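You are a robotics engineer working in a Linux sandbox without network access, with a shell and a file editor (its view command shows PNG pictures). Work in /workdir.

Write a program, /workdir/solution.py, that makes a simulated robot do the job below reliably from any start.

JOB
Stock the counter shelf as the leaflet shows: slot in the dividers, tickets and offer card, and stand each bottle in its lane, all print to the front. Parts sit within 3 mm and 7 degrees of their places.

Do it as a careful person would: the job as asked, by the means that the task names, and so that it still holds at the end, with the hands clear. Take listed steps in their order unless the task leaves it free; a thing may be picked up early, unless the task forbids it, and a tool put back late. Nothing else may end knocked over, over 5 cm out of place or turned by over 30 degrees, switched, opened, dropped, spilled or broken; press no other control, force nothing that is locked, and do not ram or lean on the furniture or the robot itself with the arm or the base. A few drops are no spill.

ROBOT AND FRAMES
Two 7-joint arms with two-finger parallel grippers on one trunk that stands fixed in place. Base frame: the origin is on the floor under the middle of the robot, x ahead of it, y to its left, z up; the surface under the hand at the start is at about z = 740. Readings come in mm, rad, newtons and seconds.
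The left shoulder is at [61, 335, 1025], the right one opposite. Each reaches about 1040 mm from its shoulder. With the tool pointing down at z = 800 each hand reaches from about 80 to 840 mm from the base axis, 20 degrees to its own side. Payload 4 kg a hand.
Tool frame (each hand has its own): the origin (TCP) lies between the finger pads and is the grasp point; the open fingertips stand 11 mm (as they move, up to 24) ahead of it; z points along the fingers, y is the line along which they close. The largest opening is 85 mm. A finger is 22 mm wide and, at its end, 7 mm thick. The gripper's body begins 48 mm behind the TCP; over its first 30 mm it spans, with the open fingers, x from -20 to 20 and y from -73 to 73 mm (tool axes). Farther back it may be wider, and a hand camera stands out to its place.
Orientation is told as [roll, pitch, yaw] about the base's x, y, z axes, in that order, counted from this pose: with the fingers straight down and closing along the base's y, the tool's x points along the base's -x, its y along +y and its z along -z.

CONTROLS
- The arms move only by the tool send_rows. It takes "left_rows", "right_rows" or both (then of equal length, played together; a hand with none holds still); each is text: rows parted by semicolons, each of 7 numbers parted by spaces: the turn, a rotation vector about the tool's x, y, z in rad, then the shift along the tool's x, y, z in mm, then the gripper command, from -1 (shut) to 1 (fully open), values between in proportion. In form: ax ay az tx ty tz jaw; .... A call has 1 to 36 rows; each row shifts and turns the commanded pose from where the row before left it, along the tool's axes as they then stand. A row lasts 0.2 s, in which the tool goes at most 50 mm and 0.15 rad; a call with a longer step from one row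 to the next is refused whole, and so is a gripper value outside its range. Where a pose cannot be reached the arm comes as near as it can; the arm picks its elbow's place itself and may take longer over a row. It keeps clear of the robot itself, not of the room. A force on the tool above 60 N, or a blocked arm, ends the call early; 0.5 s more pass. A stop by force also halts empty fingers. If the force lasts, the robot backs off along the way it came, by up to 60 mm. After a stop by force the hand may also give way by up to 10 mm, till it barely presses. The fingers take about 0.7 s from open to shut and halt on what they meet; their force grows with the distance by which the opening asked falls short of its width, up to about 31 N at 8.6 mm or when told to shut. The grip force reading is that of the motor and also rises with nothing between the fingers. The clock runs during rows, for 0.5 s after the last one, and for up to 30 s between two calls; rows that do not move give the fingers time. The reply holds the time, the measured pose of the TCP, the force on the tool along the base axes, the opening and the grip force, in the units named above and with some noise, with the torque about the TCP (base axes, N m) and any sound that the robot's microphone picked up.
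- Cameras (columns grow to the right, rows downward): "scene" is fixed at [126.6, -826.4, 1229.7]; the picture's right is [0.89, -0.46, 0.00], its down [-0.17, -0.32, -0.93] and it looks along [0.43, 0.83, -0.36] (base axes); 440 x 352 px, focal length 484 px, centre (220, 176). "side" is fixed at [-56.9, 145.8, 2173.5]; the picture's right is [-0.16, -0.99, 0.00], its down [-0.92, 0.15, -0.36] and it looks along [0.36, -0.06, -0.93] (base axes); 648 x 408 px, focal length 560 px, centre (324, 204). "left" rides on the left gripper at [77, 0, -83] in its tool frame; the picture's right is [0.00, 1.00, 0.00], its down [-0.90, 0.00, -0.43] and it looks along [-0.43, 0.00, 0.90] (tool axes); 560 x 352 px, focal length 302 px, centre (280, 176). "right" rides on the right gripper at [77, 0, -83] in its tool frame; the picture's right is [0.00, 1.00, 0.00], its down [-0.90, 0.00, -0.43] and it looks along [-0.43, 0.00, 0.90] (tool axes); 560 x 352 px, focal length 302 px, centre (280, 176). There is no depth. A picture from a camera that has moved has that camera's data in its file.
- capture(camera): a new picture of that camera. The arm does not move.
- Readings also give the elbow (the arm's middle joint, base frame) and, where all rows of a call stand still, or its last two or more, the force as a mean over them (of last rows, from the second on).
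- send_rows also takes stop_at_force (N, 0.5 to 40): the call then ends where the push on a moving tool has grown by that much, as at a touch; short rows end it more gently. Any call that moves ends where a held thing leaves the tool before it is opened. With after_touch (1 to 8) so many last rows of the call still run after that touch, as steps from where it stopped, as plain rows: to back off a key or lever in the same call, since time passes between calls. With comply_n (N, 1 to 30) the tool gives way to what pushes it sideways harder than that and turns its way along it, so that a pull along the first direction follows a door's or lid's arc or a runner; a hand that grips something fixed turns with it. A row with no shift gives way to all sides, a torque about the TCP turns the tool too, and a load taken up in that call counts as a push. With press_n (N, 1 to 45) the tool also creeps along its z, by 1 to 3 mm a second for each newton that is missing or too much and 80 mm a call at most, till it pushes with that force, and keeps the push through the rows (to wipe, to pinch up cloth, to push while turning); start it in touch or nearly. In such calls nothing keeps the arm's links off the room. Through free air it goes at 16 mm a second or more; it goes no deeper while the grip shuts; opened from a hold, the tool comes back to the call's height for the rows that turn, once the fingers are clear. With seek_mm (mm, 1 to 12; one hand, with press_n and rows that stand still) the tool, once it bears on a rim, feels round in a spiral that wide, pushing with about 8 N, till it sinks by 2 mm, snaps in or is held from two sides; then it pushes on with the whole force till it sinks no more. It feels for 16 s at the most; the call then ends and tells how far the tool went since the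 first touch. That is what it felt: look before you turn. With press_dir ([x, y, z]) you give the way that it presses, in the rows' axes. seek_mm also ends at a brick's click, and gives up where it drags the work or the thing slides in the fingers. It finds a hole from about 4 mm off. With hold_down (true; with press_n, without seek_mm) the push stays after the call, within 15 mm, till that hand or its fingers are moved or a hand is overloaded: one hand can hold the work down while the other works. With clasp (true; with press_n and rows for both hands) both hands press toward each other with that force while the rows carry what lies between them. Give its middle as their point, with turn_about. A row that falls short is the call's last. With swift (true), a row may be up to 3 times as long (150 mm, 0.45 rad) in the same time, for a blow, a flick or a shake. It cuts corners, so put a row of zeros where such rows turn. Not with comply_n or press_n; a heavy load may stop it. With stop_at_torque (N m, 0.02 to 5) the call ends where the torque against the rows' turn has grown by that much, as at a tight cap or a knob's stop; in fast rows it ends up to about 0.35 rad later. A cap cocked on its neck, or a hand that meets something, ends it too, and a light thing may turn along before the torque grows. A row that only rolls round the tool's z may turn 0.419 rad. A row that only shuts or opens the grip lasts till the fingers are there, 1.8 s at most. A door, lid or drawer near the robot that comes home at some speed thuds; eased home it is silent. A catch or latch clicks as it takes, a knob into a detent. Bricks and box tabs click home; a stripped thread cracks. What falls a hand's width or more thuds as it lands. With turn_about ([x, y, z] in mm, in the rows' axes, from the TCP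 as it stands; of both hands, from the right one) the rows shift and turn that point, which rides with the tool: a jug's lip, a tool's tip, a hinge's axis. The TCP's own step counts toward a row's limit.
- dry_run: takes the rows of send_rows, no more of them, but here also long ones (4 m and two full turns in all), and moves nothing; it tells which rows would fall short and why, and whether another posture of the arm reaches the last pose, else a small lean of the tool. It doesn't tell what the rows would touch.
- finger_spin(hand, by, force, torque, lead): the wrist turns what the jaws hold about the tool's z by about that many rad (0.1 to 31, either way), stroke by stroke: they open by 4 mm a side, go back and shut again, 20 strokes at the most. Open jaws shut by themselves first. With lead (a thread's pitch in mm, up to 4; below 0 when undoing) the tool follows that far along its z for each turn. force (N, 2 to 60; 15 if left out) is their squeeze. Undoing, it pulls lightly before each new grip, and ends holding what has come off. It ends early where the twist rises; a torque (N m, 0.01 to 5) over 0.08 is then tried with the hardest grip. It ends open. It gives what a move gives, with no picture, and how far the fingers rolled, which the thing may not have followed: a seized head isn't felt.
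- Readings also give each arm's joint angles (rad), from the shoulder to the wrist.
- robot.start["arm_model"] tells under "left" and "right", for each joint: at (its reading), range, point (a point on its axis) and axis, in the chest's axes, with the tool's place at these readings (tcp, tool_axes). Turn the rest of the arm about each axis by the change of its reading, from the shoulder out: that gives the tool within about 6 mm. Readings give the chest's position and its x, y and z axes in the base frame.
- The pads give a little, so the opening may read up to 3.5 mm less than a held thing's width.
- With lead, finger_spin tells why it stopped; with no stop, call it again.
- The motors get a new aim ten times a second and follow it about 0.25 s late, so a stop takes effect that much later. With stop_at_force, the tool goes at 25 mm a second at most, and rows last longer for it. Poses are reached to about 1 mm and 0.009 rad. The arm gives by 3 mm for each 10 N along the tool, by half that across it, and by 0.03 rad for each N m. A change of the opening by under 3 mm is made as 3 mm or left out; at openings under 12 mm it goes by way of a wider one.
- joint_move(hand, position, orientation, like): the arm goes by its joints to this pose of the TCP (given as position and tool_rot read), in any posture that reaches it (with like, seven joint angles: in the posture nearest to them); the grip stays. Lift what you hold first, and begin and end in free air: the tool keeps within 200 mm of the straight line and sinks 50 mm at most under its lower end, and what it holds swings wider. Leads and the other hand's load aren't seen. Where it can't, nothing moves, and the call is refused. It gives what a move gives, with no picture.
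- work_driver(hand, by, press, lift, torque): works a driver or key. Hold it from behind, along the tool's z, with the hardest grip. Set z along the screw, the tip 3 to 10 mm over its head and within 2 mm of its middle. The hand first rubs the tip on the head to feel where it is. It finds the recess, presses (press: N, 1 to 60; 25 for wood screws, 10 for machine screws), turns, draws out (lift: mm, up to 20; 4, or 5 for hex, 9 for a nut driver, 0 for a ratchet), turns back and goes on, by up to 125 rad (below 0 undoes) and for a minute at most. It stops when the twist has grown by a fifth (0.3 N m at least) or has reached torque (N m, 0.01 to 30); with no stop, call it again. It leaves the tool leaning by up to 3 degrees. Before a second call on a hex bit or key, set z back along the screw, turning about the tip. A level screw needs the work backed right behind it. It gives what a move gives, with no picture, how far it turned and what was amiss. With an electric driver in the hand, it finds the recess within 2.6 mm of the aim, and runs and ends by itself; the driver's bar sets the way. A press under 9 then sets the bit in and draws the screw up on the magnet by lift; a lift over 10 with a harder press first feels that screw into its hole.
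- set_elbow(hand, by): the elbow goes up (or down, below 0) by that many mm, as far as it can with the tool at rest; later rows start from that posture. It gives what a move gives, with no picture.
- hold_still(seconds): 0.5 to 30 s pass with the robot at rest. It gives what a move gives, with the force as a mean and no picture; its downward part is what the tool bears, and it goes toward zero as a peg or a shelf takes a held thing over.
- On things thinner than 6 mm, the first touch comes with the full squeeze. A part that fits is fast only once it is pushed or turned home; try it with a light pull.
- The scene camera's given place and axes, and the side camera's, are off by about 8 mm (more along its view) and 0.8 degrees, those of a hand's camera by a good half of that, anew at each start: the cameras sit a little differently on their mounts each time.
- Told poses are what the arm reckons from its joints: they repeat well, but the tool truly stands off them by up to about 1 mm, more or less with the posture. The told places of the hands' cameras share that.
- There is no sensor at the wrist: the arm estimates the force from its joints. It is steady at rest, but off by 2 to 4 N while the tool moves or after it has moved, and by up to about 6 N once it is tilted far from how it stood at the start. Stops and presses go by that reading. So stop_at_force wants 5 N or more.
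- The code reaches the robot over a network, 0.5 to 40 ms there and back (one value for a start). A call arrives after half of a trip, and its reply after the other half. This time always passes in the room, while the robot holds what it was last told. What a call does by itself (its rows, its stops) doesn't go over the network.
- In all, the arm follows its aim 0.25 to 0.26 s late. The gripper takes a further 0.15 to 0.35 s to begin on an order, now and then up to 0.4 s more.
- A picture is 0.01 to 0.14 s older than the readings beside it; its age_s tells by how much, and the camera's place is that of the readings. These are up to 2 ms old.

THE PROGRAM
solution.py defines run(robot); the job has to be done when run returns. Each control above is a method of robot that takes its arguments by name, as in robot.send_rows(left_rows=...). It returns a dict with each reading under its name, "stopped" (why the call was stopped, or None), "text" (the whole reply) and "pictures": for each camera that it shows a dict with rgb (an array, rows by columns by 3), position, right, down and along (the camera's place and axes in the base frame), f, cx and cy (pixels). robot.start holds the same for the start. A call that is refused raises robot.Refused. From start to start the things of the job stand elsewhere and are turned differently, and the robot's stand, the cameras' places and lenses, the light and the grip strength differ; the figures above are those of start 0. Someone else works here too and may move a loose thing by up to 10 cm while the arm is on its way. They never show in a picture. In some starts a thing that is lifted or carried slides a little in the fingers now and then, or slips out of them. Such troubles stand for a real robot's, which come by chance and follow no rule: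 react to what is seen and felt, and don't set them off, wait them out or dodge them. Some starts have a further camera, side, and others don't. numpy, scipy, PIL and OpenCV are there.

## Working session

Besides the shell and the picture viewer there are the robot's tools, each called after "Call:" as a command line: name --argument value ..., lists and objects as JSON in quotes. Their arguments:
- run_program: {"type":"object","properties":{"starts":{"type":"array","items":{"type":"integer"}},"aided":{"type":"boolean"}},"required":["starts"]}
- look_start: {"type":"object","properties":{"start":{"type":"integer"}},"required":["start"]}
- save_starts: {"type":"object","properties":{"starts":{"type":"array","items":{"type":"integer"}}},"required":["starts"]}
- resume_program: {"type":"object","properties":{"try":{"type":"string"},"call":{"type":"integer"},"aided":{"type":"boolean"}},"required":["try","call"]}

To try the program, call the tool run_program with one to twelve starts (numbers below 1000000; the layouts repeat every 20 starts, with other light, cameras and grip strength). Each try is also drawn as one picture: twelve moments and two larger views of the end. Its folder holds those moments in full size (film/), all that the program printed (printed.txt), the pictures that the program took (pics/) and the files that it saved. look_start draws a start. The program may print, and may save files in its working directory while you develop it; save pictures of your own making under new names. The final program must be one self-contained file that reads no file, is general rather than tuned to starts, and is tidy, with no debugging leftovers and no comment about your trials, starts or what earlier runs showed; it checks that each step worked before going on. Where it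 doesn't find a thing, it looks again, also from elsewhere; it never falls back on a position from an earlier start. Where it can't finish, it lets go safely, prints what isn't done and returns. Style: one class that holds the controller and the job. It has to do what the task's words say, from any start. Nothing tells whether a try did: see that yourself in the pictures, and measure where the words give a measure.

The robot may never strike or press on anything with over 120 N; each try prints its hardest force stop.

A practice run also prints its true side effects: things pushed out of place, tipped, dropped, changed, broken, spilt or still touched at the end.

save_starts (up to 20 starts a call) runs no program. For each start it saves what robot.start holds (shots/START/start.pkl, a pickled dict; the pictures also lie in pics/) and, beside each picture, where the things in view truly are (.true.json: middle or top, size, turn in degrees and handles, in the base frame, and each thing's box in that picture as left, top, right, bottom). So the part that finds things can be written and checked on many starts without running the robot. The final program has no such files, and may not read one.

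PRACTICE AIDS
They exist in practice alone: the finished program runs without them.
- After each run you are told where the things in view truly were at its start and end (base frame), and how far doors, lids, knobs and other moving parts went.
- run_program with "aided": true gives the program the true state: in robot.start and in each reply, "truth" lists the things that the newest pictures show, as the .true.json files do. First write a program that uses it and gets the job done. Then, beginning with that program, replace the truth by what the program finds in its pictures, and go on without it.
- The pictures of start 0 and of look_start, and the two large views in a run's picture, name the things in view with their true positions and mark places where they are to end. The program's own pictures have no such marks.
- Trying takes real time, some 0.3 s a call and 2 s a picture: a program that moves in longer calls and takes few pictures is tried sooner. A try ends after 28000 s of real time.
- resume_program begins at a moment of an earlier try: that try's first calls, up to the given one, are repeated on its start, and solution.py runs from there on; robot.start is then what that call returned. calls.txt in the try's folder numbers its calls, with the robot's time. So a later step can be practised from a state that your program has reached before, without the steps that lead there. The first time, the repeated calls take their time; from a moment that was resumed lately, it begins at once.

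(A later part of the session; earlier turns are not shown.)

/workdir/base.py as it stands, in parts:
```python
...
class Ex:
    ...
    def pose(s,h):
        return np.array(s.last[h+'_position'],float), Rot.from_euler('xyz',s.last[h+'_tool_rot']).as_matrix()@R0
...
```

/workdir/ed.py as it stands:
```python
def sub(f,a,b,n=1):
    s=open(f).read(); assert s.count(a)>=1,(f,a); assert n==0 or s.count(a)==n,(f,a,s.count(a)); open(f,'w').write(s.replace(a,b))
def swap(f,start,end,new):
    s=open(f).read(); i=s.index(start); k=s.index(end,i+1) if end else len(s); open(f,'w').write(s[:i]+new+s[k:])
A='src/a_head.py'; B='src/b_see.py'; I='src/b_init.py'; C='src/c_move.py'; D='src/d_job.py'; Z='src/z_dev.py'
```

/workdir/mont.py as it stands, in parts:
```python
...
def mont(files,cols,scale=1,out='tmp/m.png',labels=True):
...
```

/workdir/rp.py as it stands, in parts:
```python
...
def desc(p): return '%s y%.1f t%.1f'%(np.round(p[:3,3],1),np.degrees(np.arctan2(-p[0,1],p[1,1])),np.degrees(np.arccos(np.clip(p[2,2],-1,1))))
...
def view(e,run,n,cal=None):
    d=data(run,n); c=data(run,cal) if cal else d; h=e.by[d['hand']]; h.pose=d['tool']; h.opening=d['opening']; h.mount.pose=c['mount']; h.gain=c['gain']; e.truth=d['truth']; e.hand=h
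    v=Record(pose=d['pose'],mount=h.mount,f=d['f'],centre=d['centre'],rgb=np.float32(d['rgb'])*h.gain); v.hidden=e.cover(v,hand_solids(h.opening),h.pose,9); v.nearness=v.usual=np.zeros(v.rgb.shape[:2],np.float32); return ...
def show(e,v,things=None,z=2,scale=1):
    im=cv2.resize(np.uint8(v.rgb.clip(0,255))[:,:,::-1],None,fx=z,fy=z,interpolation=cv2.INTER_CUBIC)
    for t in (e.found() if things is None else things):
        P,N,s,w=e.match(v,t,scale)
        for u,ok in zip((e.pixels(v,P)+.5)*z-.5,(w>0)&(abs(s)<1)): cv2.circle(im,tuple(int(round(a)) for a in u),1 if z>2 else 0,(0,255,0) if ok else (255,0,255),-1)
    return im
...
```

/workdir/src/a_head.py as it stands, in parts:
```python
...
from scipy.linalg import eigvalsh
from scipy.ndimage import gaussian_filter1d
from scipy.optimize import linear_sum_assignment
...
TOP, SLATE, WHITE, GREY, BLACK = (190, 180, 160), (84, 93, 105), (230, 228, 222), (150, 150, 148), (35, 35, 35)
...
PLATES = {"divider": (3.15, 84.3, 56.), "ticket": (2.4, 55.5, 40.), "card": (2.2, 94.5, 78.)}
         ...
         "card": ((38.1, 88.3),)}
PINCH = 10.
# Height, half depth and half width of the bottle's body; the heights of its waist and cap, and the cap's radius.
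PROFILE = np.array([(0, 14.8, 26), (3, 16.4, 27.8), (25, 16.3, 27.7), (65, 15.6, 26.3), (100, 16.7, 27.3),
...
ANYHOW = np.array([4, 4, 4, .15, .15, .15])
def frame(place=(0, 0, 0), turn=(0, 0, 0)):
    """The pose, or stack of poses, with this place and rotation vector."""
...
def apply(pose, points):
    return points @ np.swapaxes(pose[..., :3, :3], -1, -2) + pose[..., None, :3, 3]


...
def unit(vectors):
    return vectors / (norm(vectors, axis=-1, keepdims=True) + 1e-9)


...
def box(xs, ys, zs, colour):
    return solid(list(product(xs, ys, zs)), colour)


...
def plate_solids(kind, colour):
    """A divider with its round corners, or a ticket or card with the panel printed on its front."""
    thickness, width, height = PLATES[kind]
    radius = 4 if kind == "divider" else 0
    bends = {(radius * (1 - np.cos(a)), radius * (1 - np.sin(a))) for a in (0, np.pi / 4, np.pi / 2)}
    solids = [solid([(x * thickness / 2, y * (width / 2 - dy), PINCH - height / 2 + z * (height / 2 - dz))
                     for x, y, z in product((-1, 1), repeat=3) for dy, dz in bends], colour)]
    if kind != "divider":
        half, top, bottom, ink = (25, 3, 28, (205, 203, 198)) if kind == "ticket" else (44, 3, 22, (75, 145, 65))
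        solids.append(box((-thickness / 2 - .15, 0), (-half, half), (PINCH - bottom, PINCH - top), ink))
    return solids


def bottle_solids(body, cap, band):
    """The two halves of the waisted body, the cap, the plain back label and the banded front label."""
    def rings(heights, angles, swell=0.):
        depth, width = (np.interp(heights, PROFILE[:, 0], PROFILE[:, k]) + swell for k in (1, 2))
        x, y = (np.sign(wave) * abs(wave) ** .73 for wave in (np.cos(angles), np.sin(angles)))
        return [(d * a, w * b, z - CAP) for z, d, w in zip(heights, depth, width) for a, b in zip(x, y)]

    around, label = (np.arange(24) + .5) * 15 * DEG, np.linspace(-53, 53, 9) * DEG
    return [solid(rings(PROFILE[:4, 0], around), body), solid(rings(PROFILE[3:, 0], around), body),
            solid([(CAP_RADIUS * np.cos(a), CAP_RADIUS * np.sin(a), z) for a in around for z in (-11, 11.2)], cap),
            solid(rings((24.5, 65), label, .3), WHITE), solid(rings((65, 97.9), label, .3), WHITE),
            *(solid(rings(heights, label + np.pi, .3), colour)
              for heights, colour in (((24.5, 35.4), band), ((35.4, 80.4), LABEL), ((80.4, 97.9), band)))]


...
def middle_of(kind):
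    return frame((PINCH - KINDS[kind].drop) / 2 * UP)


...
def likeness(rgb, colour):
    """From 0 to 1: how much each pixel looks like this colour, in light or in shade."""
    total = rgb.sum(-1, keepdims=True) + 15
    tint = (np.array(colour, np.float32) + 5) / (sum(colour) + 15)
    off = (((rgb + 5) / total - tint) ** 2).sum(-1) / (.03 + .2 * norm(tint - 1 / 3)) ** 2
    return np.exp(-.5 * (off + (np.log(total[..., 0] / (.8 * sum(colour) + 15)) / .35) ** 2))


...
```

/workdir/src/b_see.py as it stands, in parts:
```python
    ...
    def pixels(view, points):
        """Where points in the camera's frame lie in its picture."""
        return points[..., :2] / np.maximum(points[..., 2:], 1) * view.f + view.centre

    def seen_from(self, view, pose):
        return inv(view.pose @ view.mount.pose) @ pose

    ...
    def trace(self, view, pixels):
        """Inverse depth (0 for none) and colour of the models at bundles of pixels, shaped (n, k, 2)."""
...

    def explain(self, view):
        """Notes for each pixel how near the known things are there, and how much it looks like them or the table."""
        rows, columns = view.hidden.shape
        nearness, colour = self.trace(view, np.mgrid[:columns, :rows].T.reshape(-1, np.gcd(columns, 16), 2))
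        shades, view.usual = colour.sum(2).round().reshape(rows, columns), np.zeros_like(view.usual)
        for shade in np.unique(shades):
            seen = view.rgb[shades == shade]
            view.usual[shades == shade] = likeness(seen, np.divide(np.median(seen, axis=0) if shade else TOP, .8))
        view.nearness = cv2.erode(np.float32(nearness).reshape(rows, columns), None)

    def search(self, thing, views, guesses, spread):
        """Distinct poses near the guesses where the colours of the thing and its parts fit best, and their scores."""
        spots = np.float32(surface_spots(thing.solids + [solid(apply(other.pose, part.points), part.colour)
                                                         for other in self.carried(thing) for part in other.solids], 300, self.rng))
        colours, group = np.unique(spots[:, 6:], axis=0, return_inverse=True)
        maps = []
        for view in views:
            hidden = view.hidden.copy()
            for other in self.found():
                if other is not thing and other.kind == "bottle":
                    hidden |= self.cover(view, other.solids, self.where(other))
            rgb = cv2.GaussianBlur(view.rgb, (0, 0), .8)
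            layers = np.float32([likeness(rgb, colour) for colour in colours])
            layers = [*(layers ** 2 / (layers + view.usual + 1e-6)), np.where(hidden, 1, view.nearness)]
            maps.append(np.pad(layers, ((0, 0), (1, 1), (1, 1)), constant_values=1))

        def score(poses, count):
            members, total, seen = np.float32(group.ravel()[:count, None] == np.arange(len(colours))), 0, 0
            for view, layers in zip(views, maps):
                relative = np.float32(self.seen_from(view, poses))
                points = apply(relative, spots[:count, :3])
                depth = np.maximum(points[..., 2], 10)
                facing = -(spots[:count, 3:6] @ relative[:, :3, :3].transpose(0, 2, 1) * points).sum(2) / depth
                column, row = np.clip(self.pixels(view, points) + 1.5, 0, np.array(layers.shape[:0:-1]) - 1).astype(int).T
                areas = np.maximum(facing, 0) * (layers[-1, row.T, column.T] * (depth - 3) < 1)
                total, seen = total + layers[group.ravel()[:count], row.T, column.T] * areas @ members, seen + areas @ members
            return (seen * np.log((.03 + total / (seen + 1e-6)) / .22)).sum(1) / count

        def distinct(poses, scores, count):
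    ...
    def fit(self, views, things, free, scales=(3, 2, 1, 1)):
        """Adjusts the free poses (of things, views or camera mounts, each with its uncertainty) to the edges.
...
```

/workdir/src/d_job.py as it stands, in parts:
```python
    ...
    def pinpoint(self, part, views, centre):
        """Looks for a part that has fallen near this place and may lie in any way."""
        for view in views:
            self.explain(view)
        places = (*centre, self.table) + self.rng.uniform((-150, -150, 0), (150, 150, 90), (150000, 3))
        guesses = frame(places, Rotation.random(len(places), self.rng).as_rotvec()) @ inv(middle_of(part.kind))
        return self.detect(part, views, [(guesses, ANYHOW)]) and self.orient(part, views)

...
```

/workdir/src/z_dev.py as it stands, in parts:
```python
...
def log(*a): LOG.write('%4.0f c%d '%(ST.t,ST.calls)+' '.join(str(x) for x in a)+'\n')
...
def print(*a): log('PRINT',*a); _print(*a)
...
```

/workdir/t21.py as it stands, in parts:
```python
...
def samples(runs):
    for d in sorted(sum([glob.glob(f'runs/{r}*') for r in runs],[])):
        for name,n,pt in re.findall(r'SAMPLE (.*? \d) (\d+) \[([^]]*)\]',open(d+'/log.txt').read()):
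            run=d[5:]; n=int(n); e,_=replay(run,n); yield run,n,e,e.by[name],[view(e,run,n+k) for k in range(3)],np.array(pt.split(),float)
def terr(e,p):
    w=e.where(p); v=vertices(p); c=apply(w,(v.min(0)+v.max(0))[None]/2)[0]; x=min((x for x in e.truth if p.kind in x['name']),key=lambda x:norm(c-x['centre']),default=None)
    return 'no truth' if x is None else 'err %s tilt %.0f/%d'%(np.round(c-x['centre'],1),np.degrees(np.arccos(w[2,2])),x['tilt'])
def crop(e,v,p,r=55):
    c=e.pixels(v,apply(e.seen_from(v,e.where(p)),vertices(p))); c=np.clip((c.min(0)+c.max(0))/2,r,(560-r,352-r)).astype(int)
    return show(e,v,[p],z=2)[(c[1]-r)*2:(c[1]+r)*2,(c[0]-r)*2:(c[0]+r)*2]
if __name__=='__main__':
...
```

View /workdir/tmp/m.png

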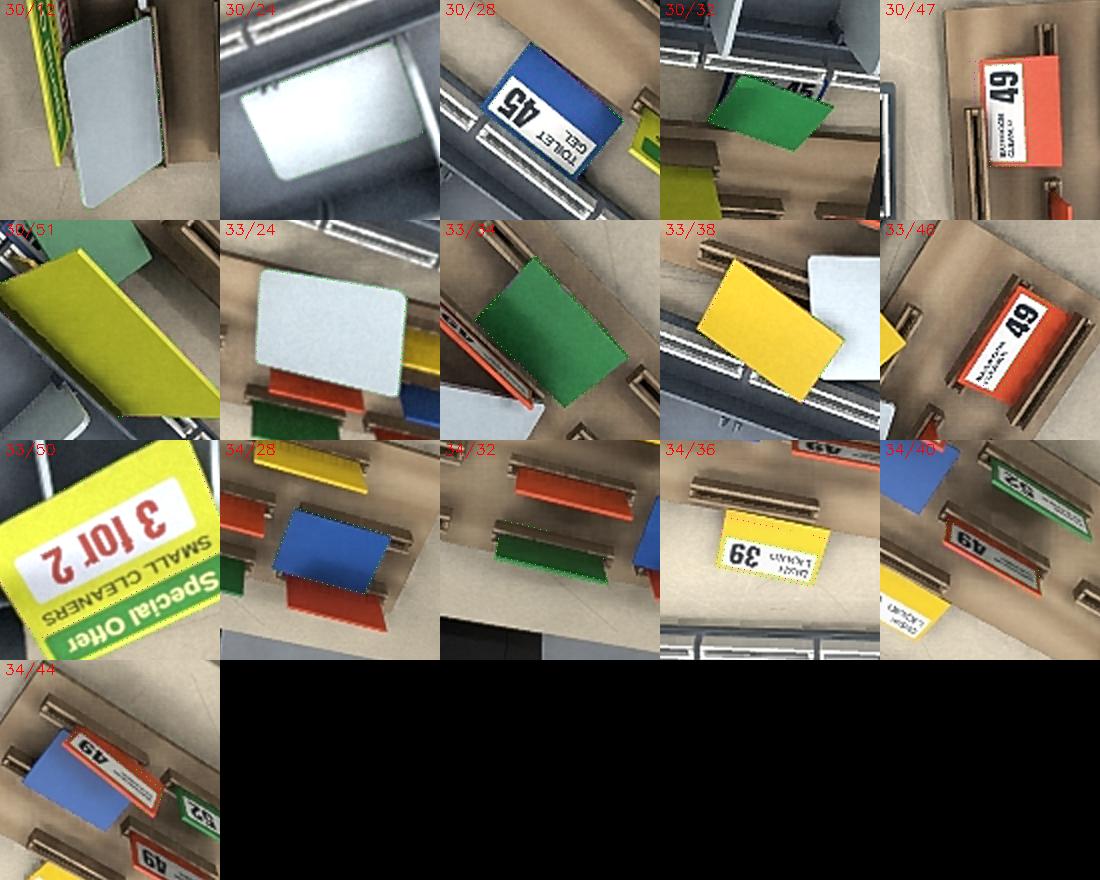

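```bash
cd /workdir && export OMP_NUM_THREADS=1 OPENBLAS_NUM_THREADS=1 && cat > t22.py <<'E'
from t21 import *
want=sys.argv[1:]; ims=[]
for run,n,e,p,views,pt in samples(['020']):
    if '%s/%d'%(run[-2:],n) not in want: continue
    s=e.search
    def search(*a):
        r=s(*a); print(' scores',np.round(r[1]*100))
        for q in r[0][:5]: p.pose=q; print('   ',desc(q),terr(e,p))
        p.pose=None; return r
    e.search=search
    m=e.measure
    def measure(*a,**k):
        r=m(*a,**k); print('   fit %.0f'%r,terr(e,p)); return r
    e.measure=measure
    print(run,n,p.name,p.colour,pt,[(x['centre'],x['tilt']) for x in e.truth if p.kind in x['name'] and x['tilt']>3])
    ok=e.pinpoint(p,views,pt)
    for v in views: ims.append(show(e,v,[p] if ok else [],z=1))
mont(ims,3,1,'tmp/m.png')
E
python t22.py 30/40 33/42 34/24 34/48
```

```text
020_start30 40 ticket 1 red [358. -52.] [([417.0, 32.0, 745.0], 77), ([412.0, 33.0, 755.0], 77)]
 scores [65. 62. 61. 56. 56. 53.]
    [502.7  -6.  751.4] y83.4 t64.3 err [ 61.7 -62.  -20.8] tilt 64/0
    [501.7  -6.9 754.8] y68.3 t53.6 err [ 58.9 -61.5 -19.1] tilt 54/0
    [505.3 -15.1 754.4] y44.3 t54.6 err [ 59.7 -68.1 -19.4] tilt 55/0
    [510.3 -17.3 750.1] y1.2 t69.3 err [ 60.9 -64.6 -21.3] tilt 69/0
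    [502.9 -22.7 750.9] y-1.8 t65.8 err [ 53.7 -69.5 -21.1] tilt 66/0
   fit 0 err [ 61.7 -62.  -20.8] tilt 64/0
   fit 0 err [ 58.9 -61.5 -19.1] tilt 54/0
   fit 0 err [ 59.7 -68.1 -19.4] tilt 55/0
   fit 0 err [ 60.9 -64.6 -21.3] tilt 69/0
   fit 0 err [ 53.7 -69.5 -21.1] tilt 66/0
020_start33 42 ticket 1 red [357. -51.] [([336.0, -31.0, 757.0], 67), ([414.0, -94.0, 762.0], 98)]
 scores [93. 91. 89. 83. 58.]
    [383.4 -50.1 772.7] y-8.2 t97.2 err [16.5  2.1  6. ] tilt 97/0
    [385.8 -49.3 765.9] y14.3 t96.4 err [19.2 -1.  -0.9] tilt 96/0
    [388.8 -37.6 756.9] y26.3 t88.4 err [ 22.8   9.1 -11.3] tilt 88/0
    [390.  -52.7 773.7] y23.1 t92.5 err [23.9 -5.8  6.2] tilt 93/0
    [398.7 -21.2 748.3] y-14.0 t76.6 err [ 32.3  32.1 -21.9] tilt 77/0
   fit 0 err [16.5  2.1  6. ] tilt 97/0
   fit 0 err [19.2 -1.  -0.9] tilt 96/0
   fit 0 err [ 22.8   9.1 -11.3] tilt 88/0
   fit 0 err [23.9 -5.8  6.2] tilt 93/0
   fit 0 err [ 32.3  32.1 -21.9] tilt 77/0
020_start34 24 divider 0 None [381. 153.] []
 scores [149. 143. 143. 141. 140. 140.]
    [208.5 -24.2 709.8] y10.2 t70.5 err [-127.5 -205.9  -72.2] tilt 71/0
    [247.1 -14.3 707.9] y-166.2 t102.0 err [-123.3 -197.5  -64.3] tilt 102/0
    [213.7 -30.8 727.9] y33.5 t63.4 err [-124.4 -205.6  -56.2] tilt 63/0
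    [246.6  -8.8 715.6] y7.5 t100.6 err [-124.1 -190.5  -57.1] tilt 101/0
    [214.5   5.3 703.4] y148.3 t93.1 err [-122.9 -184.6  -71.7] tilt 93/0
   fit 0 err [-127.5 -205.9  -72.2] tilt 71/0
   fit 0 err [-123.3 -197.5  -64.3] tilt 102/0
   fit 0 err [-124.4 -205.6  -56.2] tilt 63/0
   fit 0 err [-124.1 -190.5  -57.1] tilt 101/0
   fit 0 err [-122.9 -184.6  -71.7] tilt 93/0
020_start34 48 card 0 None [409. 153.] []
 scores [48. 46. 46. 44. 43. 42.]
    [442.3 155.4 756.2] y-179.3 t138.3 err [13.9  3.3 -9.3] tilt 138/0
    [434.4 153.1 753.3] y176.8 t145.6 err [ 9.   1.8 -9.8] tilt 146/0
    [445.7 151.6 764.7] y167.2 t134.7 err [16.1  0.5 -2. ] tilt 135/0
    [442.7 144.1 760.4] y175.0 t135.1 err [13.7 -3.5 -6.1] tilt 135/0
    [379.2 151.9 837.1] y-1.1 t34.1 err [-13.7  -1.7  26.1] tilt 34/0
   fit 0 err [13.9  3.3 -9.3] tilt 138/0
   fit 0 err [ 9.   1.8 -9.8] tilt 146/0
   fit 0 err [16.1  0.5 -2. ] tilt 135/0
   fit 0 err [13.7 -3.5 -6.1] tilt 135/0
   fit 0 err [-13.7  -1.7  26.1] tilt 34/0
```

View /workdir/tmp/m.png

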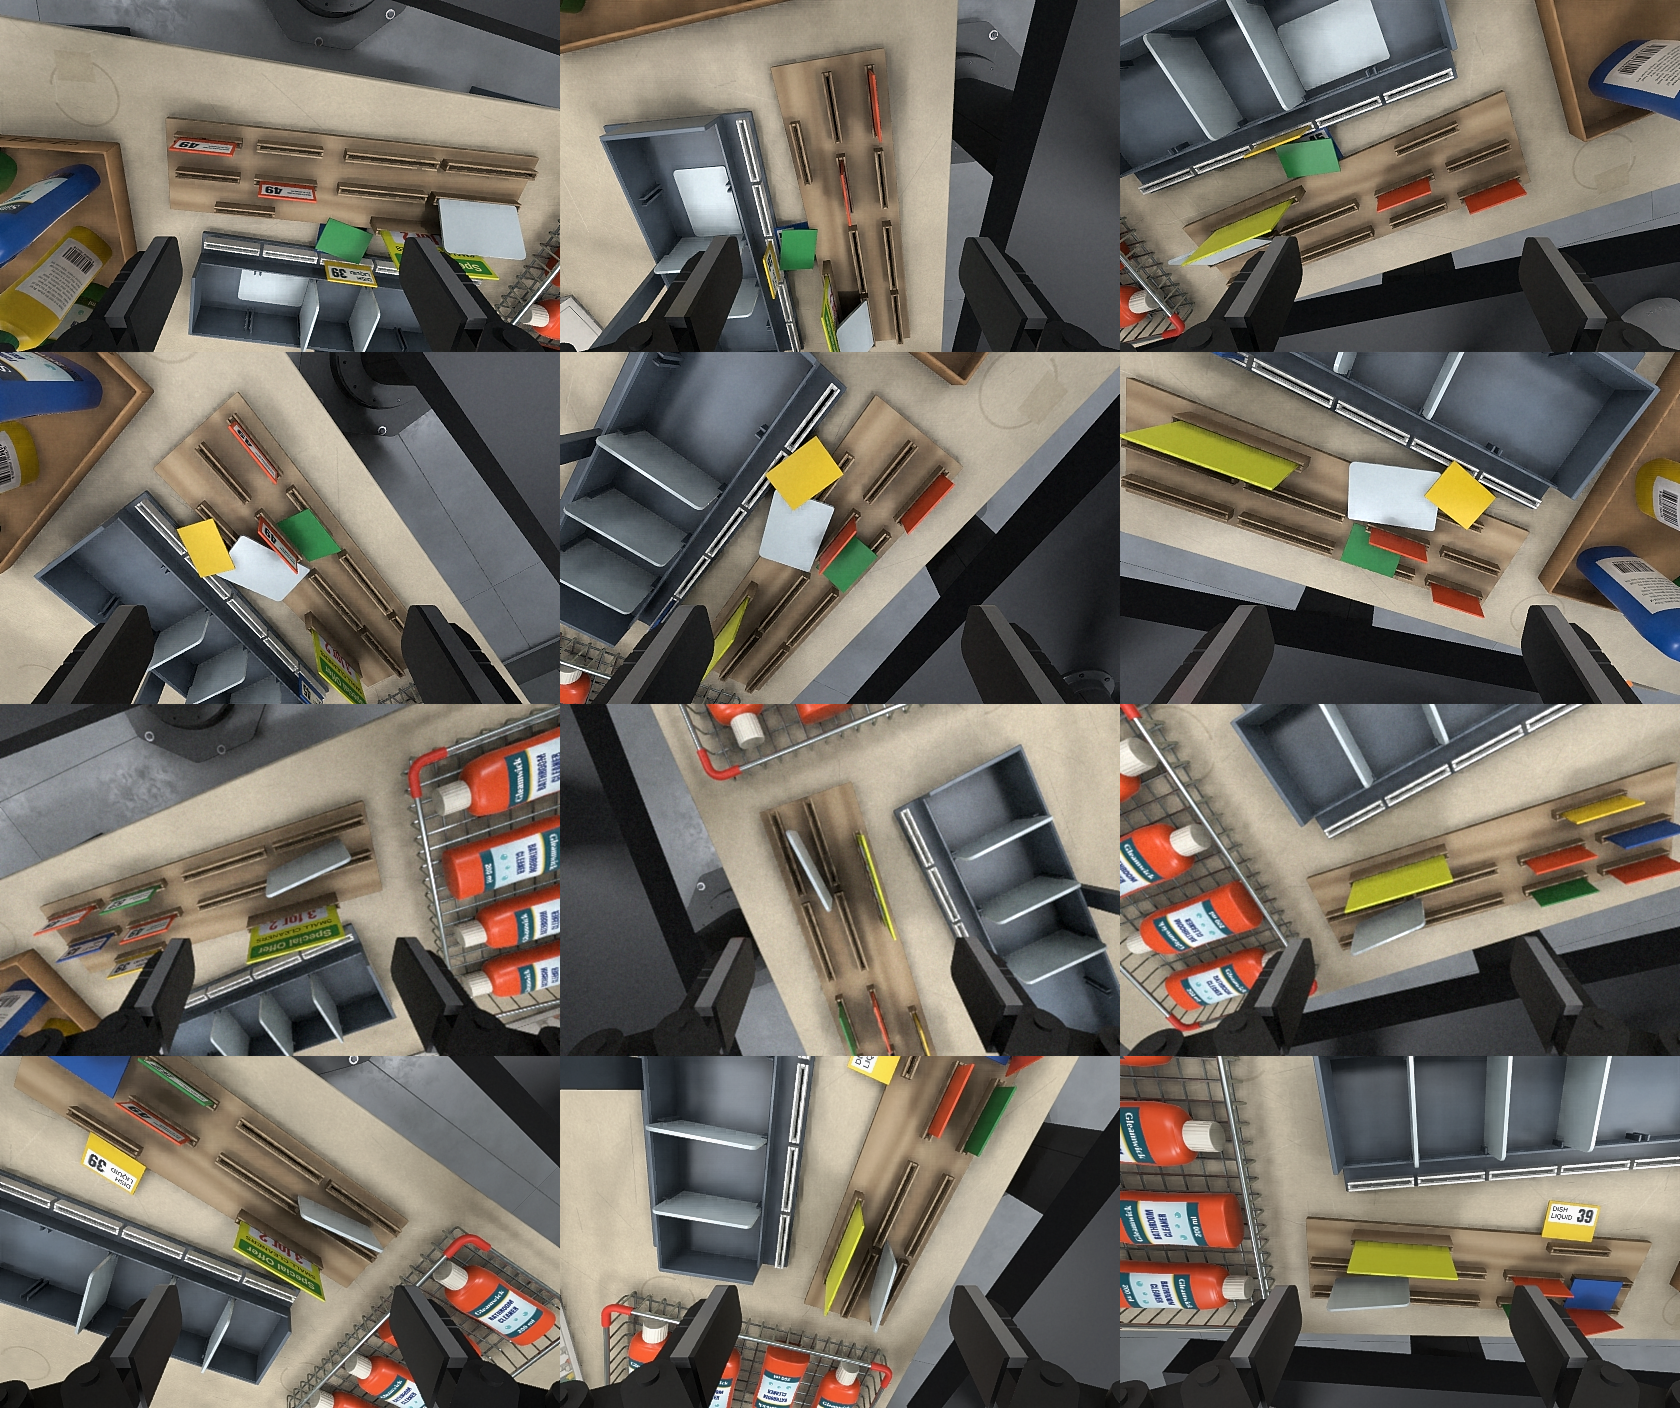

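```bash
cd /workdir && export OMP_NUM_THREADS=1 OPENBLAS_NUM_THREADS=1 && python - <<'E'
from ed import *
sub('t21.py',"show(e,v,[p],z=2)[(c[1]-r)*2:(c[1]+r)*2,(c[0]-r)*2:(c[0]+r)*2]","show(e,v,[p],z=3)[(c[1]-r)*3:(c[1]+r)*3,(c[0]-r)*3:(c[0]+r)*3]")
sub('t22.py',"ims.append(show(e,v,[p] if ok else [],z=1))","ims.append(crop(e,v,p,45) if ok else cv2.resize(show(e,v,[],z=1),(270,270)))")
E
python t22.py 30/47 33/46 34/36 | grep -v "^    \["
```

```text
020_start30 47 ticket 2 red [441. -94.] [([417.0, 32.0, 745.0], 77), ([412.0, 33.0, 755.0], 78), ([384.0, -118.0, 757.0], 113)]
 scores [128. 124. 122. 117.  61.]
   fit 17 err [2.2 1.  3.1] tilt 119/113
   fit 41 err [1.7 1.  3.2] tilt 122/113
   fit 69 err [-1.1  0.7 -0.2] tilt 112/113
   fit 14 err [5.7 1.6 1.9] tilt 80/113
   fit 27 err [-4.7  0.9 -5.4] tilt 130/113
   fit 50 err [1.5 1.  2. ] tilt 127/113
   fit 0 err [-1.2  0.7 -0.4] tilt 112/113
   fit 66 err [13.   3.  -5.3] tilt 69/113
   fit 0 err [-1.2  0.7 -0.4] tilt 68/113
020_start33 46 ticket 2 red [ 417. -136.] [([336.0, -31.0, 757.0], 67), ([414.0, -94.0, 762.0], 98), ([333.0, -130.0, 757.0], 67)]
 scores [87. 86. 85. 85. 84. 82.]
   fit 34 err [ 4.4 -0.4 -5. ] tilt 115/67
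   fit 0 err [15.7  4.7  1.9] tilt 109/0
   fit 0 err [20.5  7.2 -9.9] tilt 90/0
   fit 0 err [18.1 -2.9  5.4] tilt 104/0
   fit 0 err [19.9 -4.8 -1.2] tilt 92/0
   fit 36 err [ 5.2 -0.5 -3.8] tilt 105/67
   fit 3 err [ 1.1  0.1 -9.6] tilt 109/67
   fit 56 err [13.3 -1.4 -6.7] tilt 71/67
   fit 3 err [  0.9   0.4 -11.1] tilt 69/67
020_start34 36 ticket 4 yellow [442. -11.] [([363.0, -72.0, 761.0], 90), ([443.0, -26.0, 745.0], 102)]
 scores [63. 58. 56. 29. 25. 24.]
   fit 50 err [ 1.9 -0.7  3.7] tilt 115/102
   fit 51 err [ 0.6 -0.2 -0.2] tilt 100/102
   fit 41 err [ 0.6 -0.2 -0.2] tilt 100/102
   fit 53 err [ 1.9 -0.7  3.8] tilt 115/102
   fit 28 err [-21.3   0.   -3.4] tilt 107/102
   fit 50 err [ 1.9 -0.7  3.7] tilt 115/102
   fit 0 err [ 1.8 -0.7  3.7] tilt 115/102
   fit 20 err [13.2  0.3 -6.5] tilt 65/102
   fit 0 err [ 1.8 -0.7  3.7] tilt 65/102
```

View /workdir/tmp/m.png

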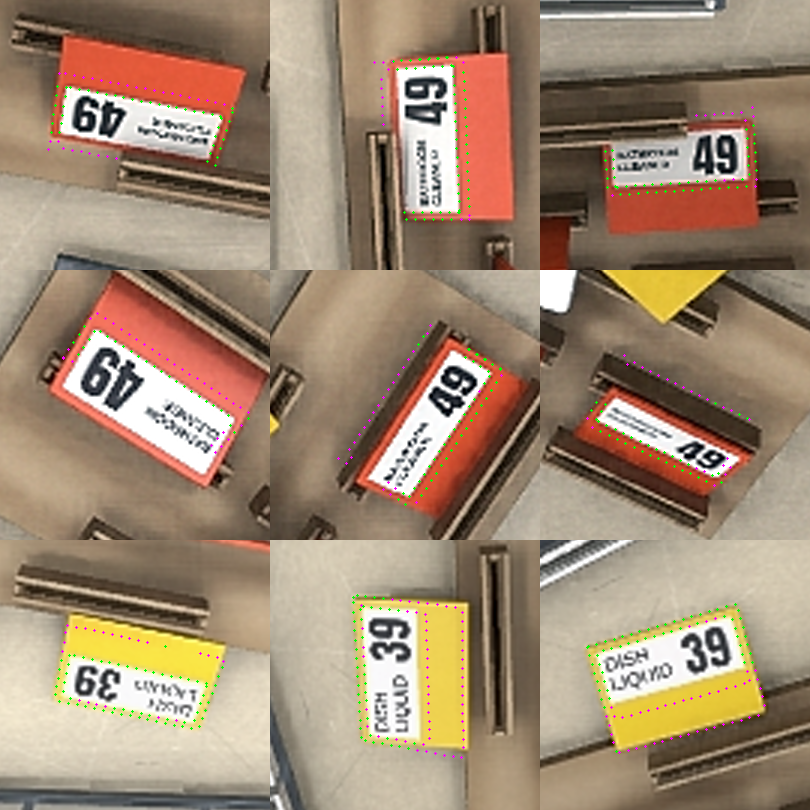

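```bash
cd /workdir && export OMP_NUM_THREADS=1 OPENBLAS_NUM_THREADS=1 && cat > t23.py <<'E'
from t21 import *
want=sys.argv[1:]; ims=[]
for run,n,e,p,views,pt in samples(['020']):
    if '%s/%d'%(run[-2:],n) not in want: continue
    e.orient=lambda *a:True
    ok=e.pinpoint(p,views,pt); p.solids=p.solids[:1]
    x=min((x for x in e.truth if p.kind in x['name']),key=lambda x:norm((p.pose@middle_of(p.kind))[:3,3]-x['centre']))
    p.pose[:3,3]+=x['centre']-(p.pose@middle_of(p.kind))[:3,3]
    print(e.fit(views,[p],[(p,ANYHOW)],(5,4,3,2,1,1)),terr(e,p),x['size'])
    t,w,h=PLATES[p.kind]; k=300/(w+10)
    yy,zz=np.meshgrid((w/2+5)-np.arange(300)/k,PINCH+5-np.arange(260)/k)
    v=max(views,key=lambda v:abs(unit(inv(e.seen_from(v,p.pose))[:3,3])[0]))
    u=e.pixels(v,apply(e.seen_from(v,p.pose),np.stack([0*yy-t/2,yy,zz],-1).reshape(-1,3))).reshape(260,300,2)
    im=cv2.remap(v.rgb,np.float32(u),None,cv2.INTER_CUBIC)
    b=im[...,2]-im[...,:2].max(2) if p.colour!='blue' else im[...,0]-im[...,2]
    for prof,ax in ((np.median(b[:,40:260],axis=1),PINCH-zz[:,0]),(np.median(b[45:130] if p.kind!='card' else b[140:200],axis=0),yy[0])):
        d=abs(gaussian_filter1d(prof,2,order=1)); print('  ',[round(ax[i],1) for i in range(1,len(d)-1) if d[i]>max(d[i-1],d[i+1]) and d[i]>.3*d.max()])
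    ims.append(np.uint8(im.clip(0,255))[:,:,::-1].copy())
mont(ims,4,1,'tmp/m.png')
E
python t23.py 30/47 30/28 34/36 33/50
```

```text
(array([28., 39., 28.]), array([59, 49, 36]), np.float64(0.7034359194905232)) err [-1.1  0.1  0. ] tilt 76/77 [56.0, 2.0, 40.0]
   [np.float64(-0.6), np.float64(2.2), np.float64(21.4), np.float64(40.0)]
   [np.float64(28.2), np.float64(25.3), np.float64(-12.4), np.float64(-13.8), np.float64(-25.1), np.float64(-27.7)]
(array([14., 38., 23.]), array([63, 84, 46]), np.float64(0.15344765782418712)) err [-1.5  0.1  0.1] tilt 107/113 [56.0, 2.0, 40.0]
   [np.float64(-0.6), np.float64(2.9), np.float64(21.2), np.float64(38.9)]
   [np.float64(28.2), np.float64(25.1), np.float64(-12.2), np.float64(-13.8), np.float64(-16.6), np.float64(-17.9), np.float64(-24.7), np.float64(-27.7)]
(array([83., 48., 62.]), array([125, 106, 110]), np.float64(0.26590539116588774)) err [ 0.9  2.2 -1.4] tilt 87/90 [95.0, 2.0, 78.0]
   [np.float64(0.6), np.float64(4.1), np.float64(22.2), np.float64(38.2), np.float64(63.3), np.float64(80.0)]
   [np.float64(47.0), np.float64(36.6), np.float64(24.7), np.float64(19.5), np.float64(16.4), np.float64(9.4), np.float64(6.3), np.float64(3.5), np.float64(1.0), np.float64(-1.7), np.float64(-4.2), np.float64(-6.6), np.float64(-9.8), np.float64(-18.8), np.float64(-26.8), np.float64(-39.4), np.float64(-49.5)]
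(array([18.,  7., 19.]), array([27, 48, 66]), np.float64(0.33210261272651725)) err [-6.4  0.  -6.6] tilt 135/102 [56.0, 2.0, 40.0]
   [np.float64(-1.7), np.float64(19.7), np.float64(38.2)]
   [np.float64(32.1), np.float64(28.6), np.float64(-23.6), np.float64(-27.9)]
```

View /workdir/tmp/m.png

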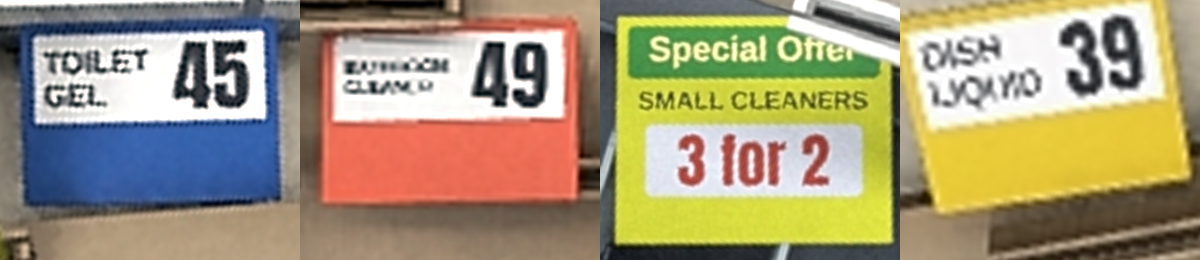

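```bash
cd /workdir && export OMP_NUM_THREADS=1 OPENBLAS_NUM_THREADS=1 && python - <<'E'
from ed import *
swap(A,'    if kind != "divider":\n        half, top','def bottle_solids','''    return solids + [box((-thickness / 2 - .15, 0), (-half, half), (PINCH - bottom, PINCH - top), ink)
                     for half, top, bottom, ink in PANELS[kind]]


''')
sub(A,'"""A divider with its round corners, or a ticket or card with the panel printed on its front."""','"""A divider with its round corners, or a ticket or card with the panels printed on its front."""')
sub(A,'''PINCH = 10.
''','''# Half width, distances from the top edge and colour of their printed panels; how far under that edge they are gripped.
PANELS = {"divider": (), "ticket": ((25.2, 2.5, 21.5, (205, 203, 198)),),
          "card": ((43.5, 3, 21.5, (75, 145, 65)), (37.5, 37, 62, (205, 195, 200)))}
PINCH = 10.
''')
sub(B,'''            return (seen * np.log((.03 + total / (seen + 1e-6)) / .22)).sum(1) / count
''','''            sunk = np.maximum(self.table - 4 - apply(poses, spots[:24, :3])[..., 2].min(1), 0)
            return (seen * np.log((.03 + total / (seen + 1e-6)) / .22)).sum(1) / count - sunk / 10
''')
E
timeout 570 python t21.py 020
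```

```text
30 12 divider 1 None 4s ('err [-0.7  0.3  0.5] tilt 137/44', '179/196')
30 24 divider 0 None 4s ('err [-0.2 -0.   0.9] tilt 91/90', '253/257')
30 28 ticket 3 blue 3s ('err [-0.9  0.4  0.2] tilt 76/77', '258/285')
30 32 ticket 0 green 4s ('err [-0.3  0.1  0.3] tilt 104/76', '159/232')
30 40 ticket 1 red 3s ('err [-0.5  1.  -1.5] tilt 1/0', '135/180')
30 47 ticket 2 red 3s ('err [-1.3  0.7 -0.2] tilt 112/113', '246/295')
30 51 card 0 None 4s ('err [-0.2 -0.  -1.2] tilt 151/28', '111/193')
33 24 divider 0 None 3s ('err [ 0.  -0.2 -0.3] tilt 108/108', '313/318')
33 34 ticket 0 green 4s ('err [ 1.   0.1 -1.1] tilt 67/67', '170/213')
33 38 ticket 4 yellow 3s ('err [ 1.2 -0.1 -0.3] tilt 97/98', '118/221')
33 42 ticket 1 red 2s False
33 46 ticket 2 red 3s ('err [-0.4  0.  -0.5] tilt 68/67', '247/267')
33 50 card 0 None 4s ('err [0.3 0.8 0.4] tilt 89/90', '511/807')
34 24 divider 0 None 3s False
34 28 ticket 3 blue 3s ('err [-0.3 -0.4 -0.3] tilt 89/90', '132/158')
34 32 ticket 0 green 3s False
34 36 ticket 4 yellow 4s ('err [ 0.1 -0.2 -0.4] tilt 99/102', '189/268')
34 40 ticket 1 red 3s ('err [ 0.2  0.7 -3. ] tilt 1/0', '100/119')
34 44 ticket 2 red 4s ('err [ 0.2  0.6 -0.1] tilt 17/17', '110/143')
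34 48 card 0 None 3s False
```

```bash
cd /workdir && export OMP_NUM_THREADS=1 OPENBLAS_NUM_THREADS=1 && python - <<'E'
from ed import *
swap(B,'    def explain(self, view):','    def search(','''    def explain(self, view, sought):
        """Notes for each pixel how near the known things are, and how much it looks like them, the table or a wide field of the sought colour."""
        rows, columns = view.hidden.shape
        nearness, colour = self.trace(view, np.mgrid[:columns, :rows].T.reshape(-1, np.gcd(columns, 16), 2))
        shades = colour.sum(2).round().reshape(rows, columns)
        view.usual = 8 * cv2.blur(np.float32(likeness(view.rgb, sought)), (151, 151)) ** 2
        for shade in np.unique(shades):
            seen = view.rgb[shades == shade]
            view.usual[shades == shade] += likeness(seen, np.divide(np.median(seen, axis=0) if shade else TOP, .8))
        view.nearness = cv2.erode(np.float32(nearness).reshape(rows, columns), None)

''')
sub(D,"self.explain(view)","self.explain(view, part.solids[0].colour)")
E
python t22.py 33/42 34/24 34/32 34/48 | grep -v "^    \["
```

```text
020_start33 42 ticket 1 red [357. -51.] [([336.0, -31.0, 757.0], 67), ([414.0, -94.0, 762.0], 98)]
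 scores [90. 90. 90.]
   fit 0 err [15.3  0.   3.6] tilt 93/0
   fit 0 err [11.   1.2 -4.3] tilt 104/0
   fit 0 err [15.1  0.7 -2.8] tilt 100/0
020_start34 24 divider 0 None [381. 153.] []
 scores [47. 46. 45. 43. 42. 41.]
   fit 0 err [-109.9 -173.8  -28.8] tilt 67/0
   fit 0 err [-109.8 -175.1  -28.5] tilt 109/0
   fit 0 err [-110.7 -177.8  -33.2] tilt 101/0
   fit 0 err [-113.4 -166.6  -34.7] tilt 84/0
   fit 0 err [-118.6 -163.3  -34.8] tilt 83/0
020_start34 32 ticket 0 green [338.  -3.] [([362.0, -72.0, 761.0], 90), ([338.0, -1.0, 768.0], 4)]
 scores [6. 6. 6. 5. 5. 5.]
   fit 0 err [-49.4 109.6  40.2] tilt 131/4
   fit 0 err [-45.  107.   46.1] tilt 133/4
   fit 0 err [-85.1 123.   -1.6] tilt 138/4
   fit 0 err [-68.3 115.2  16. ] tilt 138/4
   fit 0 err [-77.1 119.5   3.5] tilt 135/4
020_start34 48 card 0 None [409. 153.] []
 scores [32. 31. 30. 30. 30. 30.]
   fit 34 err [ 0.8  0.5 -0.4] tilt 1/0
   fit 0 err [-6.5  2.   5.6] tilt 150/0
   fit 0 err [-8.2 -0.1 -1.4] tilt 144/0
   fit 0 err [-9.  16.1 -2.5] tilt 137/0
   fit 0 err [-6.1 13.1  8.4] tilt 153/0
   fit 35 err [ 0.9  0.5 -0.8] tilt 0/0
   fit 0 err [ 1.   0.5 -0.4] tilt 1/0
   fit 0 err [ 0.8  0.5 -0.4] tilt 179/0
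   fit 0 err [ 1.   0.5 -0.4] tilt 179/0
```

```bash
cd /workdir && export OMP_NUM_THREADS=1 OPENBLAS_NUM_THREADS=1 && cat > t24.py <<'E'
from t21 import *
want=sys.argv[1:]; ims=[]
for run,n,e,p,views,pt in samples(['020']):
    if '%s/%d'%(run[-2:],n) not in want: continue
    for v in views:
        e.explain(v,p.solids[0].colour); l=likeness(cv2.GaussianBlur(v.rgb,(0,0),.8),p.solids[0].colour)
        ims.append(np.uint8(255*np.dstack([v.usual.clip(0,1)*.5,l*l/(l+v.usual+1e-6),l]))[50:300,130:430].copy())
mont(ims,6,1,'tmp/m.png')
E
python t24.py 33/42 34/24 34/32 34/48
```

```text
(no output)
```

View /workdir/tmp/m.png

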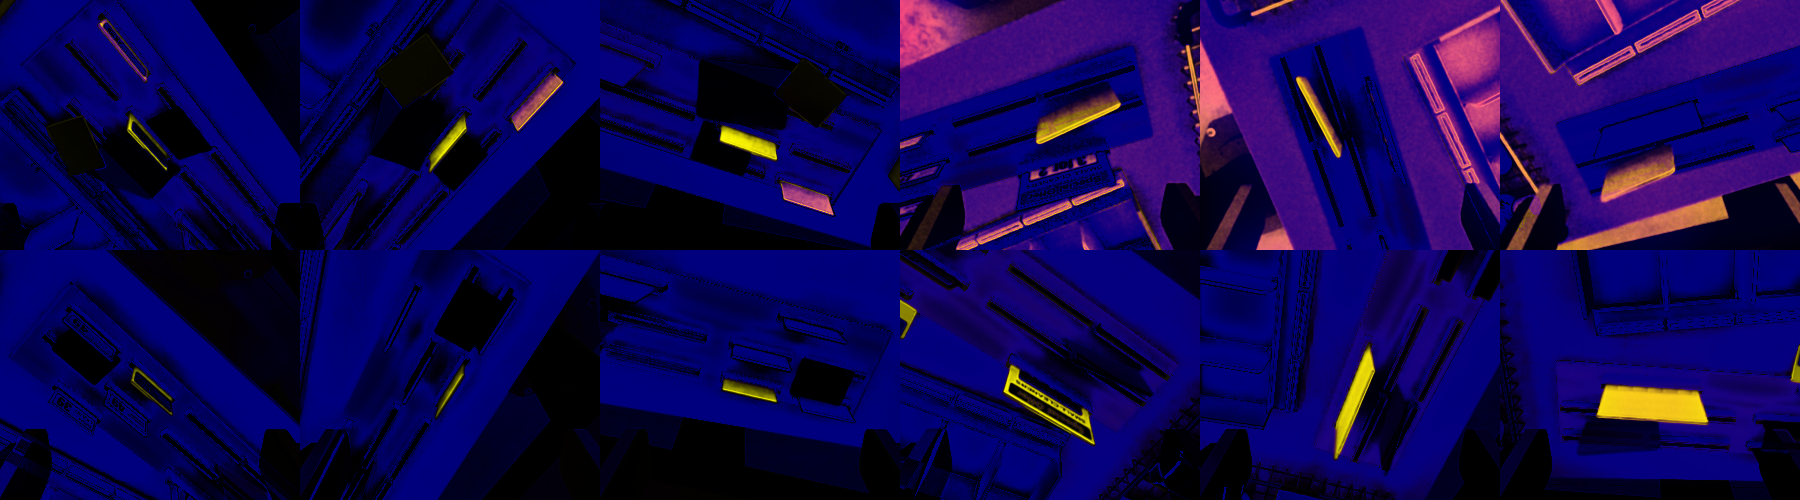

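```bash
cd /workdir && export OMP_NUM_THREADS=1 OPENBLAS_NUM_THREADS=1 && python - <<'E'
from ed import *
sub(B,"return (seen * np.log((.03 + total / (seen + 1e-6)) / .22)).sum(1) / count - sunk / 10","return (total - .25 * seen).sum(1) / count - sunk / 30")
swap(B,'    def explain(self, view, sought):','    def search(','''    def explain(self, view, sought):
        """Notes how near the known things are at each pixel, and how much it looks like them, the table or the floor.

        Returns a blurred map of where the sought colour stands out from all these.
        """
        rows, columns = view.hidden.shape
        nearness, colour = self.trace(view, np.mgrid[:columns, :rows].T.reshape(-1, np.gcd(columns, 16), 2))
        shades, like = colour.sum(2).round().reshape(rows, columns), np.float32(likeness(view.rgb, sought))
        view.nearness = cv2.erode(np.float32(nearness).reshape(rows, columns), None)
        view.usual = 8 * cv2.blur(like, (151, 151)) ** 2
        for shade in np.unique(shades):
            seen = view.rgb[shades == shade]
            view.usual[shades == shade] += likeness(seen, np.divide(np.median(seen, axis=0) if shade else TOP, .8))
        return cv2.blur(like ** 2 / (like + view.usual + 1e-6), (21, 21))

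''')
swap(D,'        for view in views:\n            self.explain','        guesses = frame(places, Rot','''        places, odds = (*centre, self.table) + self.rng.uniform((-200, -200, 0), (200, 200, 100), (400000, 3)), 1
        for view in views:
            pixels = self.pixels(view, apply(self.seen_from(view, np.eye(4)), places))
            odds = odds * (.01 + map_coordinates(self.explain(view, part.solids[0].colour), pixels.T[::-1], float, order=0))
        places = self.rng.choice(places, 100000, p=odds / odds.sum())
''')
sub(A,"import gaussian_filter1d","import gaussian_filter1d, map_coordinates")
E
timeout 570 python t21.py 020
```

```text
30 12 divider 1 None 3s ('err [-0.7  0.3  0.5] tilt 137/44', '179/196')
30 24 divider 0 None 3s False
30 28 ticket 3 blue 4s ('err [-21.7  -1.7  -5.4] tilt 113/77', '124/160')
30 32 ticket 0 green 4s ('err [-0.3  0.1  0.3] tilt 104/76', '159/232')
30 40 ticket 1 red 3s False
30 47 ticket 2 red 3s ('err [-1.3  0.7 -0.2] tilt 112/113', '246/295')
30 51 card 0 None 4s ('err [-0.2 -0.  -1.2] tilt 151/28', '113/191')
33 24 divider 0 None 3s ('err [ 0.  -0.2 -0.3] tilt 108/108', '313/318')
33 34 ticket 0 green 3s ('err [ 1.   0.1 -1.1] tilt 67/67', '170/213')
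33 38 ticket 4 yellow 3s ('err [ 1.1 -0.1 -0.6] tilt 83/98', '114/221')
33 42 ticket 1 red 3s ('err [ 1.   0.1 -2. ] tilt 1/0', '103/129')
33 46 ticket 2 red 4s ('err [-0.4  0.  -0.5] tilt 68/67', '245/266')
33 50 card 0 None 3s False
34 24 divider 0 None 3s ('err [ -84.7 -204.2  -17.3] tilt 174/0', '121/173')
34 28 ticket 3 blue 3s ('err [-0.3 -0.4 -0.3] tilt 89/90', '133/159')
34 32 ticket 0 green 2s False
34 36 ticket 4 yellow 3s ('err [ 0.1 -0.2 -0.5] tilt 99/102', '194/268')
34 40 ticket 1 red 3s ('err [ 0.2  0.6 -3. ] tilt 1/0', '102/121')
34 44 ticket 2 red 3s ('err [ 0.2  0.6 -0.1] tilt 17/17', '110/143')
34 48 card 0 None 4s ('err [ 1.   0.6 -0.9] tilt 0/0', '141/261')
```

```bash
cd /workdir && export OMP_NUM_THREADS=1 OPENBLAS_NUM_THREADS=1 && python t22.py 30/24 30/28 33/50 34/24 34/32 30/40| cut -c1-110 | awk '/^    \[/{if(++k<=2)print; next} /scores/{k=0} {print}'; python t24.py 30/24 30/28 33/50 30/40
```

```text
020_start30 24 divider 0 None [509. -42.] [([506.0, -27.0, 749.0], 90), ([343.0, 152.0, 778.0], 44)]
 scores [4. 4. 4. 4. 3. 3.]
    [ 315.  -135.8  811.3] y-95.9 t104.2 err [-197.2  -92.5   66.7] tilt 104/90
    [527.  -23.  751.3] y-173.5 t144.1 err [10.5  5.4 16.9] tilt 144/90
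   fit 0 err [-197.2  -92.5   66.7] tilt 104/90
   fit 0 err [10.5  5.4 16.9] tilt 144/90
   fit 26 err [12.5  6.7 23.1] tilt 153/90
   fit 0 err [10.5 -0.8 15.6] tilt 141/90
   fit 0 err [12.6  2.7 16.2] tilt 28/90
   fit 4 err [13.2  6.4 22.9] tilt 151/90
   fit 5 err [12.8  5.8 23. ] tilt 152/90
   fit 5 err [12.8  6.  23. ] tilt 28/90
   fit 1 err [12.9  4.8 22.8] tilt 28/90
020_start30 28 ticket 3 blue [416. 134.] [([417.0, 32.0, 745.0], 77)]
 scores [17. 14. 12. 11. 10.  8.]
    [381.6  29.2 741.5] y2.5 t89.3 err [-25.4  -2.3  -3.7] tilt 89/77
    [403.1  33.8 743.2] y-179.4 t80.3 err [-23.7   1.6  -3.5] tilt 80/77
   fit 31 err [-23.1  -1.9  -0.4] tilt 96/77
   fit 37 err [-22.5  -1.8  -3. ] tilt 75/77
   fit 39 err [-22.4  -1.9  -3.1] tilt 106/77
   fit 38 err [-22.7  -1.9  -2.3] tilt 77/77
   fit 21 err [-31.6   5.2  -1.6] tilt 89/77
   fit 48 err [-22.2  -1.7  -4. ] tilt 108/77
   fit 72 err [-21.7  -1.7  -5.4] tilt 113/77
   fit 55 err [-22.1  -1.7  -4.1] tilt 71/77
   fit 37 err [-22.1  -1.8  -3.8] tilt 72/77
020_start30 40 ticket 1 red [358. -52.] [([417.0, 32.0, 745.0], 77), ([412.0, 33.0, 755.0], 77)]
 scores [19. 17. 14. 13. 13. 12.]
    [338.3 141.6 775.5] y131.4 t63.6 err [-65.3 105.4  16.1] tilt 64/77
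    [343.4 130.5 784.1] y111.5 t72.3 err [-61.7  90.9  26.1] tilt 72/77
   fit 0 err [-65.3 105.4  16.1] tilt 64/77
   fit 0 err [-61.7  90.9  26.1] tilt 72/77
   fit 0 err [-70.4  98.8  35.2] tilt 118/77
   fit 0 err [-76.4  93.9  42.8] tilt 122/77
   fit 0 err [-74.5  82.2  48.5] tilt 139/77
020_start33 50 card 0 None [579. -25.] [([557.0, 35.0, 805.0], 90)]
 scores [5. 4. 3. 3. 3. 3.]
    [552.1  17.8 821.9] y33.6 t51.9 err [ 6.7  2.5 -1. ] tilt 52/90
    [540.4  88.3 789.2] y-70.2 t115.6 err [-6.9 29.  -3.3] tilt 116/90
   fit 0 err [ 6.7  2.5 -1. ] tilt 52/90
   fit 0 err [-6.9 29.  -3.3] tilt 116/90
   fit 0 err [  8.2 -37.2 -27.4] tilt 75/90
   fit 0 err [ 9.7 10.6 -3.1] tilt 113/90
   fit 0 err [ 11.6 -36.  -36.1] tilt 73/90
020_start34 24 divider 0 None [381. 153.] []
 scores [9. 8. 8. 8. 8. 8.]
    [268.7 -37.5 745.8] y-160.2 t159.5 err [ -83.9 -212.2  -13.4] tilt 159/0
    [261.4   3.3 743.6] y-175.2 t165.9 err [ -95.5 -179.6  -14.9] tilt 166/0
   fit 0 err [ -83.9 -212.2  -13.4] tilt 159/0
   fit 0 err [ -95.5 -179.6  -14.9] tilt 166/0
   fit 15 err [ -87.3 -160.9  -16.1] tilt 175/0
   fit 0 err [ -87.1 -184.9  -13.2] tilt 171/0
   fit 51 err [ -85.  -201.1  -17.5] tilt 174/0
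   fit 53 err [ -84.7 -204.2  -17.3] tilt 174/0
   fit 0 err [ -85.  -201.1  -17.5] tilt 174/0
   fit 52 err [ -84.8 -202.9  -17.4] tilt 6/0
   fit 0 err [ -85.  -201.1  -17.5] tilt 6/0
020_start34 32 ticket 0 green [338.  -3.] [([362.0, -72.0, 761.0], 90), ([338.0, -1.0, 768.0], 4)]
 scores [8. 8. 8. 7. 6. 6.]
    [ 255.9 -231.8  765.1] y130.3 t87.2 err [ -76.9 -157.6   -3.3] tilt 87/0
    [ 281.  -213.3  808.8] y111.5 t97.3 err [ -53.6 -140.2   42.2] tilt 97/0
   fit 0 err [ -76.9 -157.6   -3.3] tilt 87/0
   fit 0 err [ -53.6 -140.2   42.2] tilt 97/0
   fit 0 err [ -82.6 -160.    -0.6] tilt 103/0
   fit 0 err [ -63.3 -148.9    2. ] tilt 96/0
   fit 0 err [-116.1 -155.7  -10. ] tilt 128/0
```

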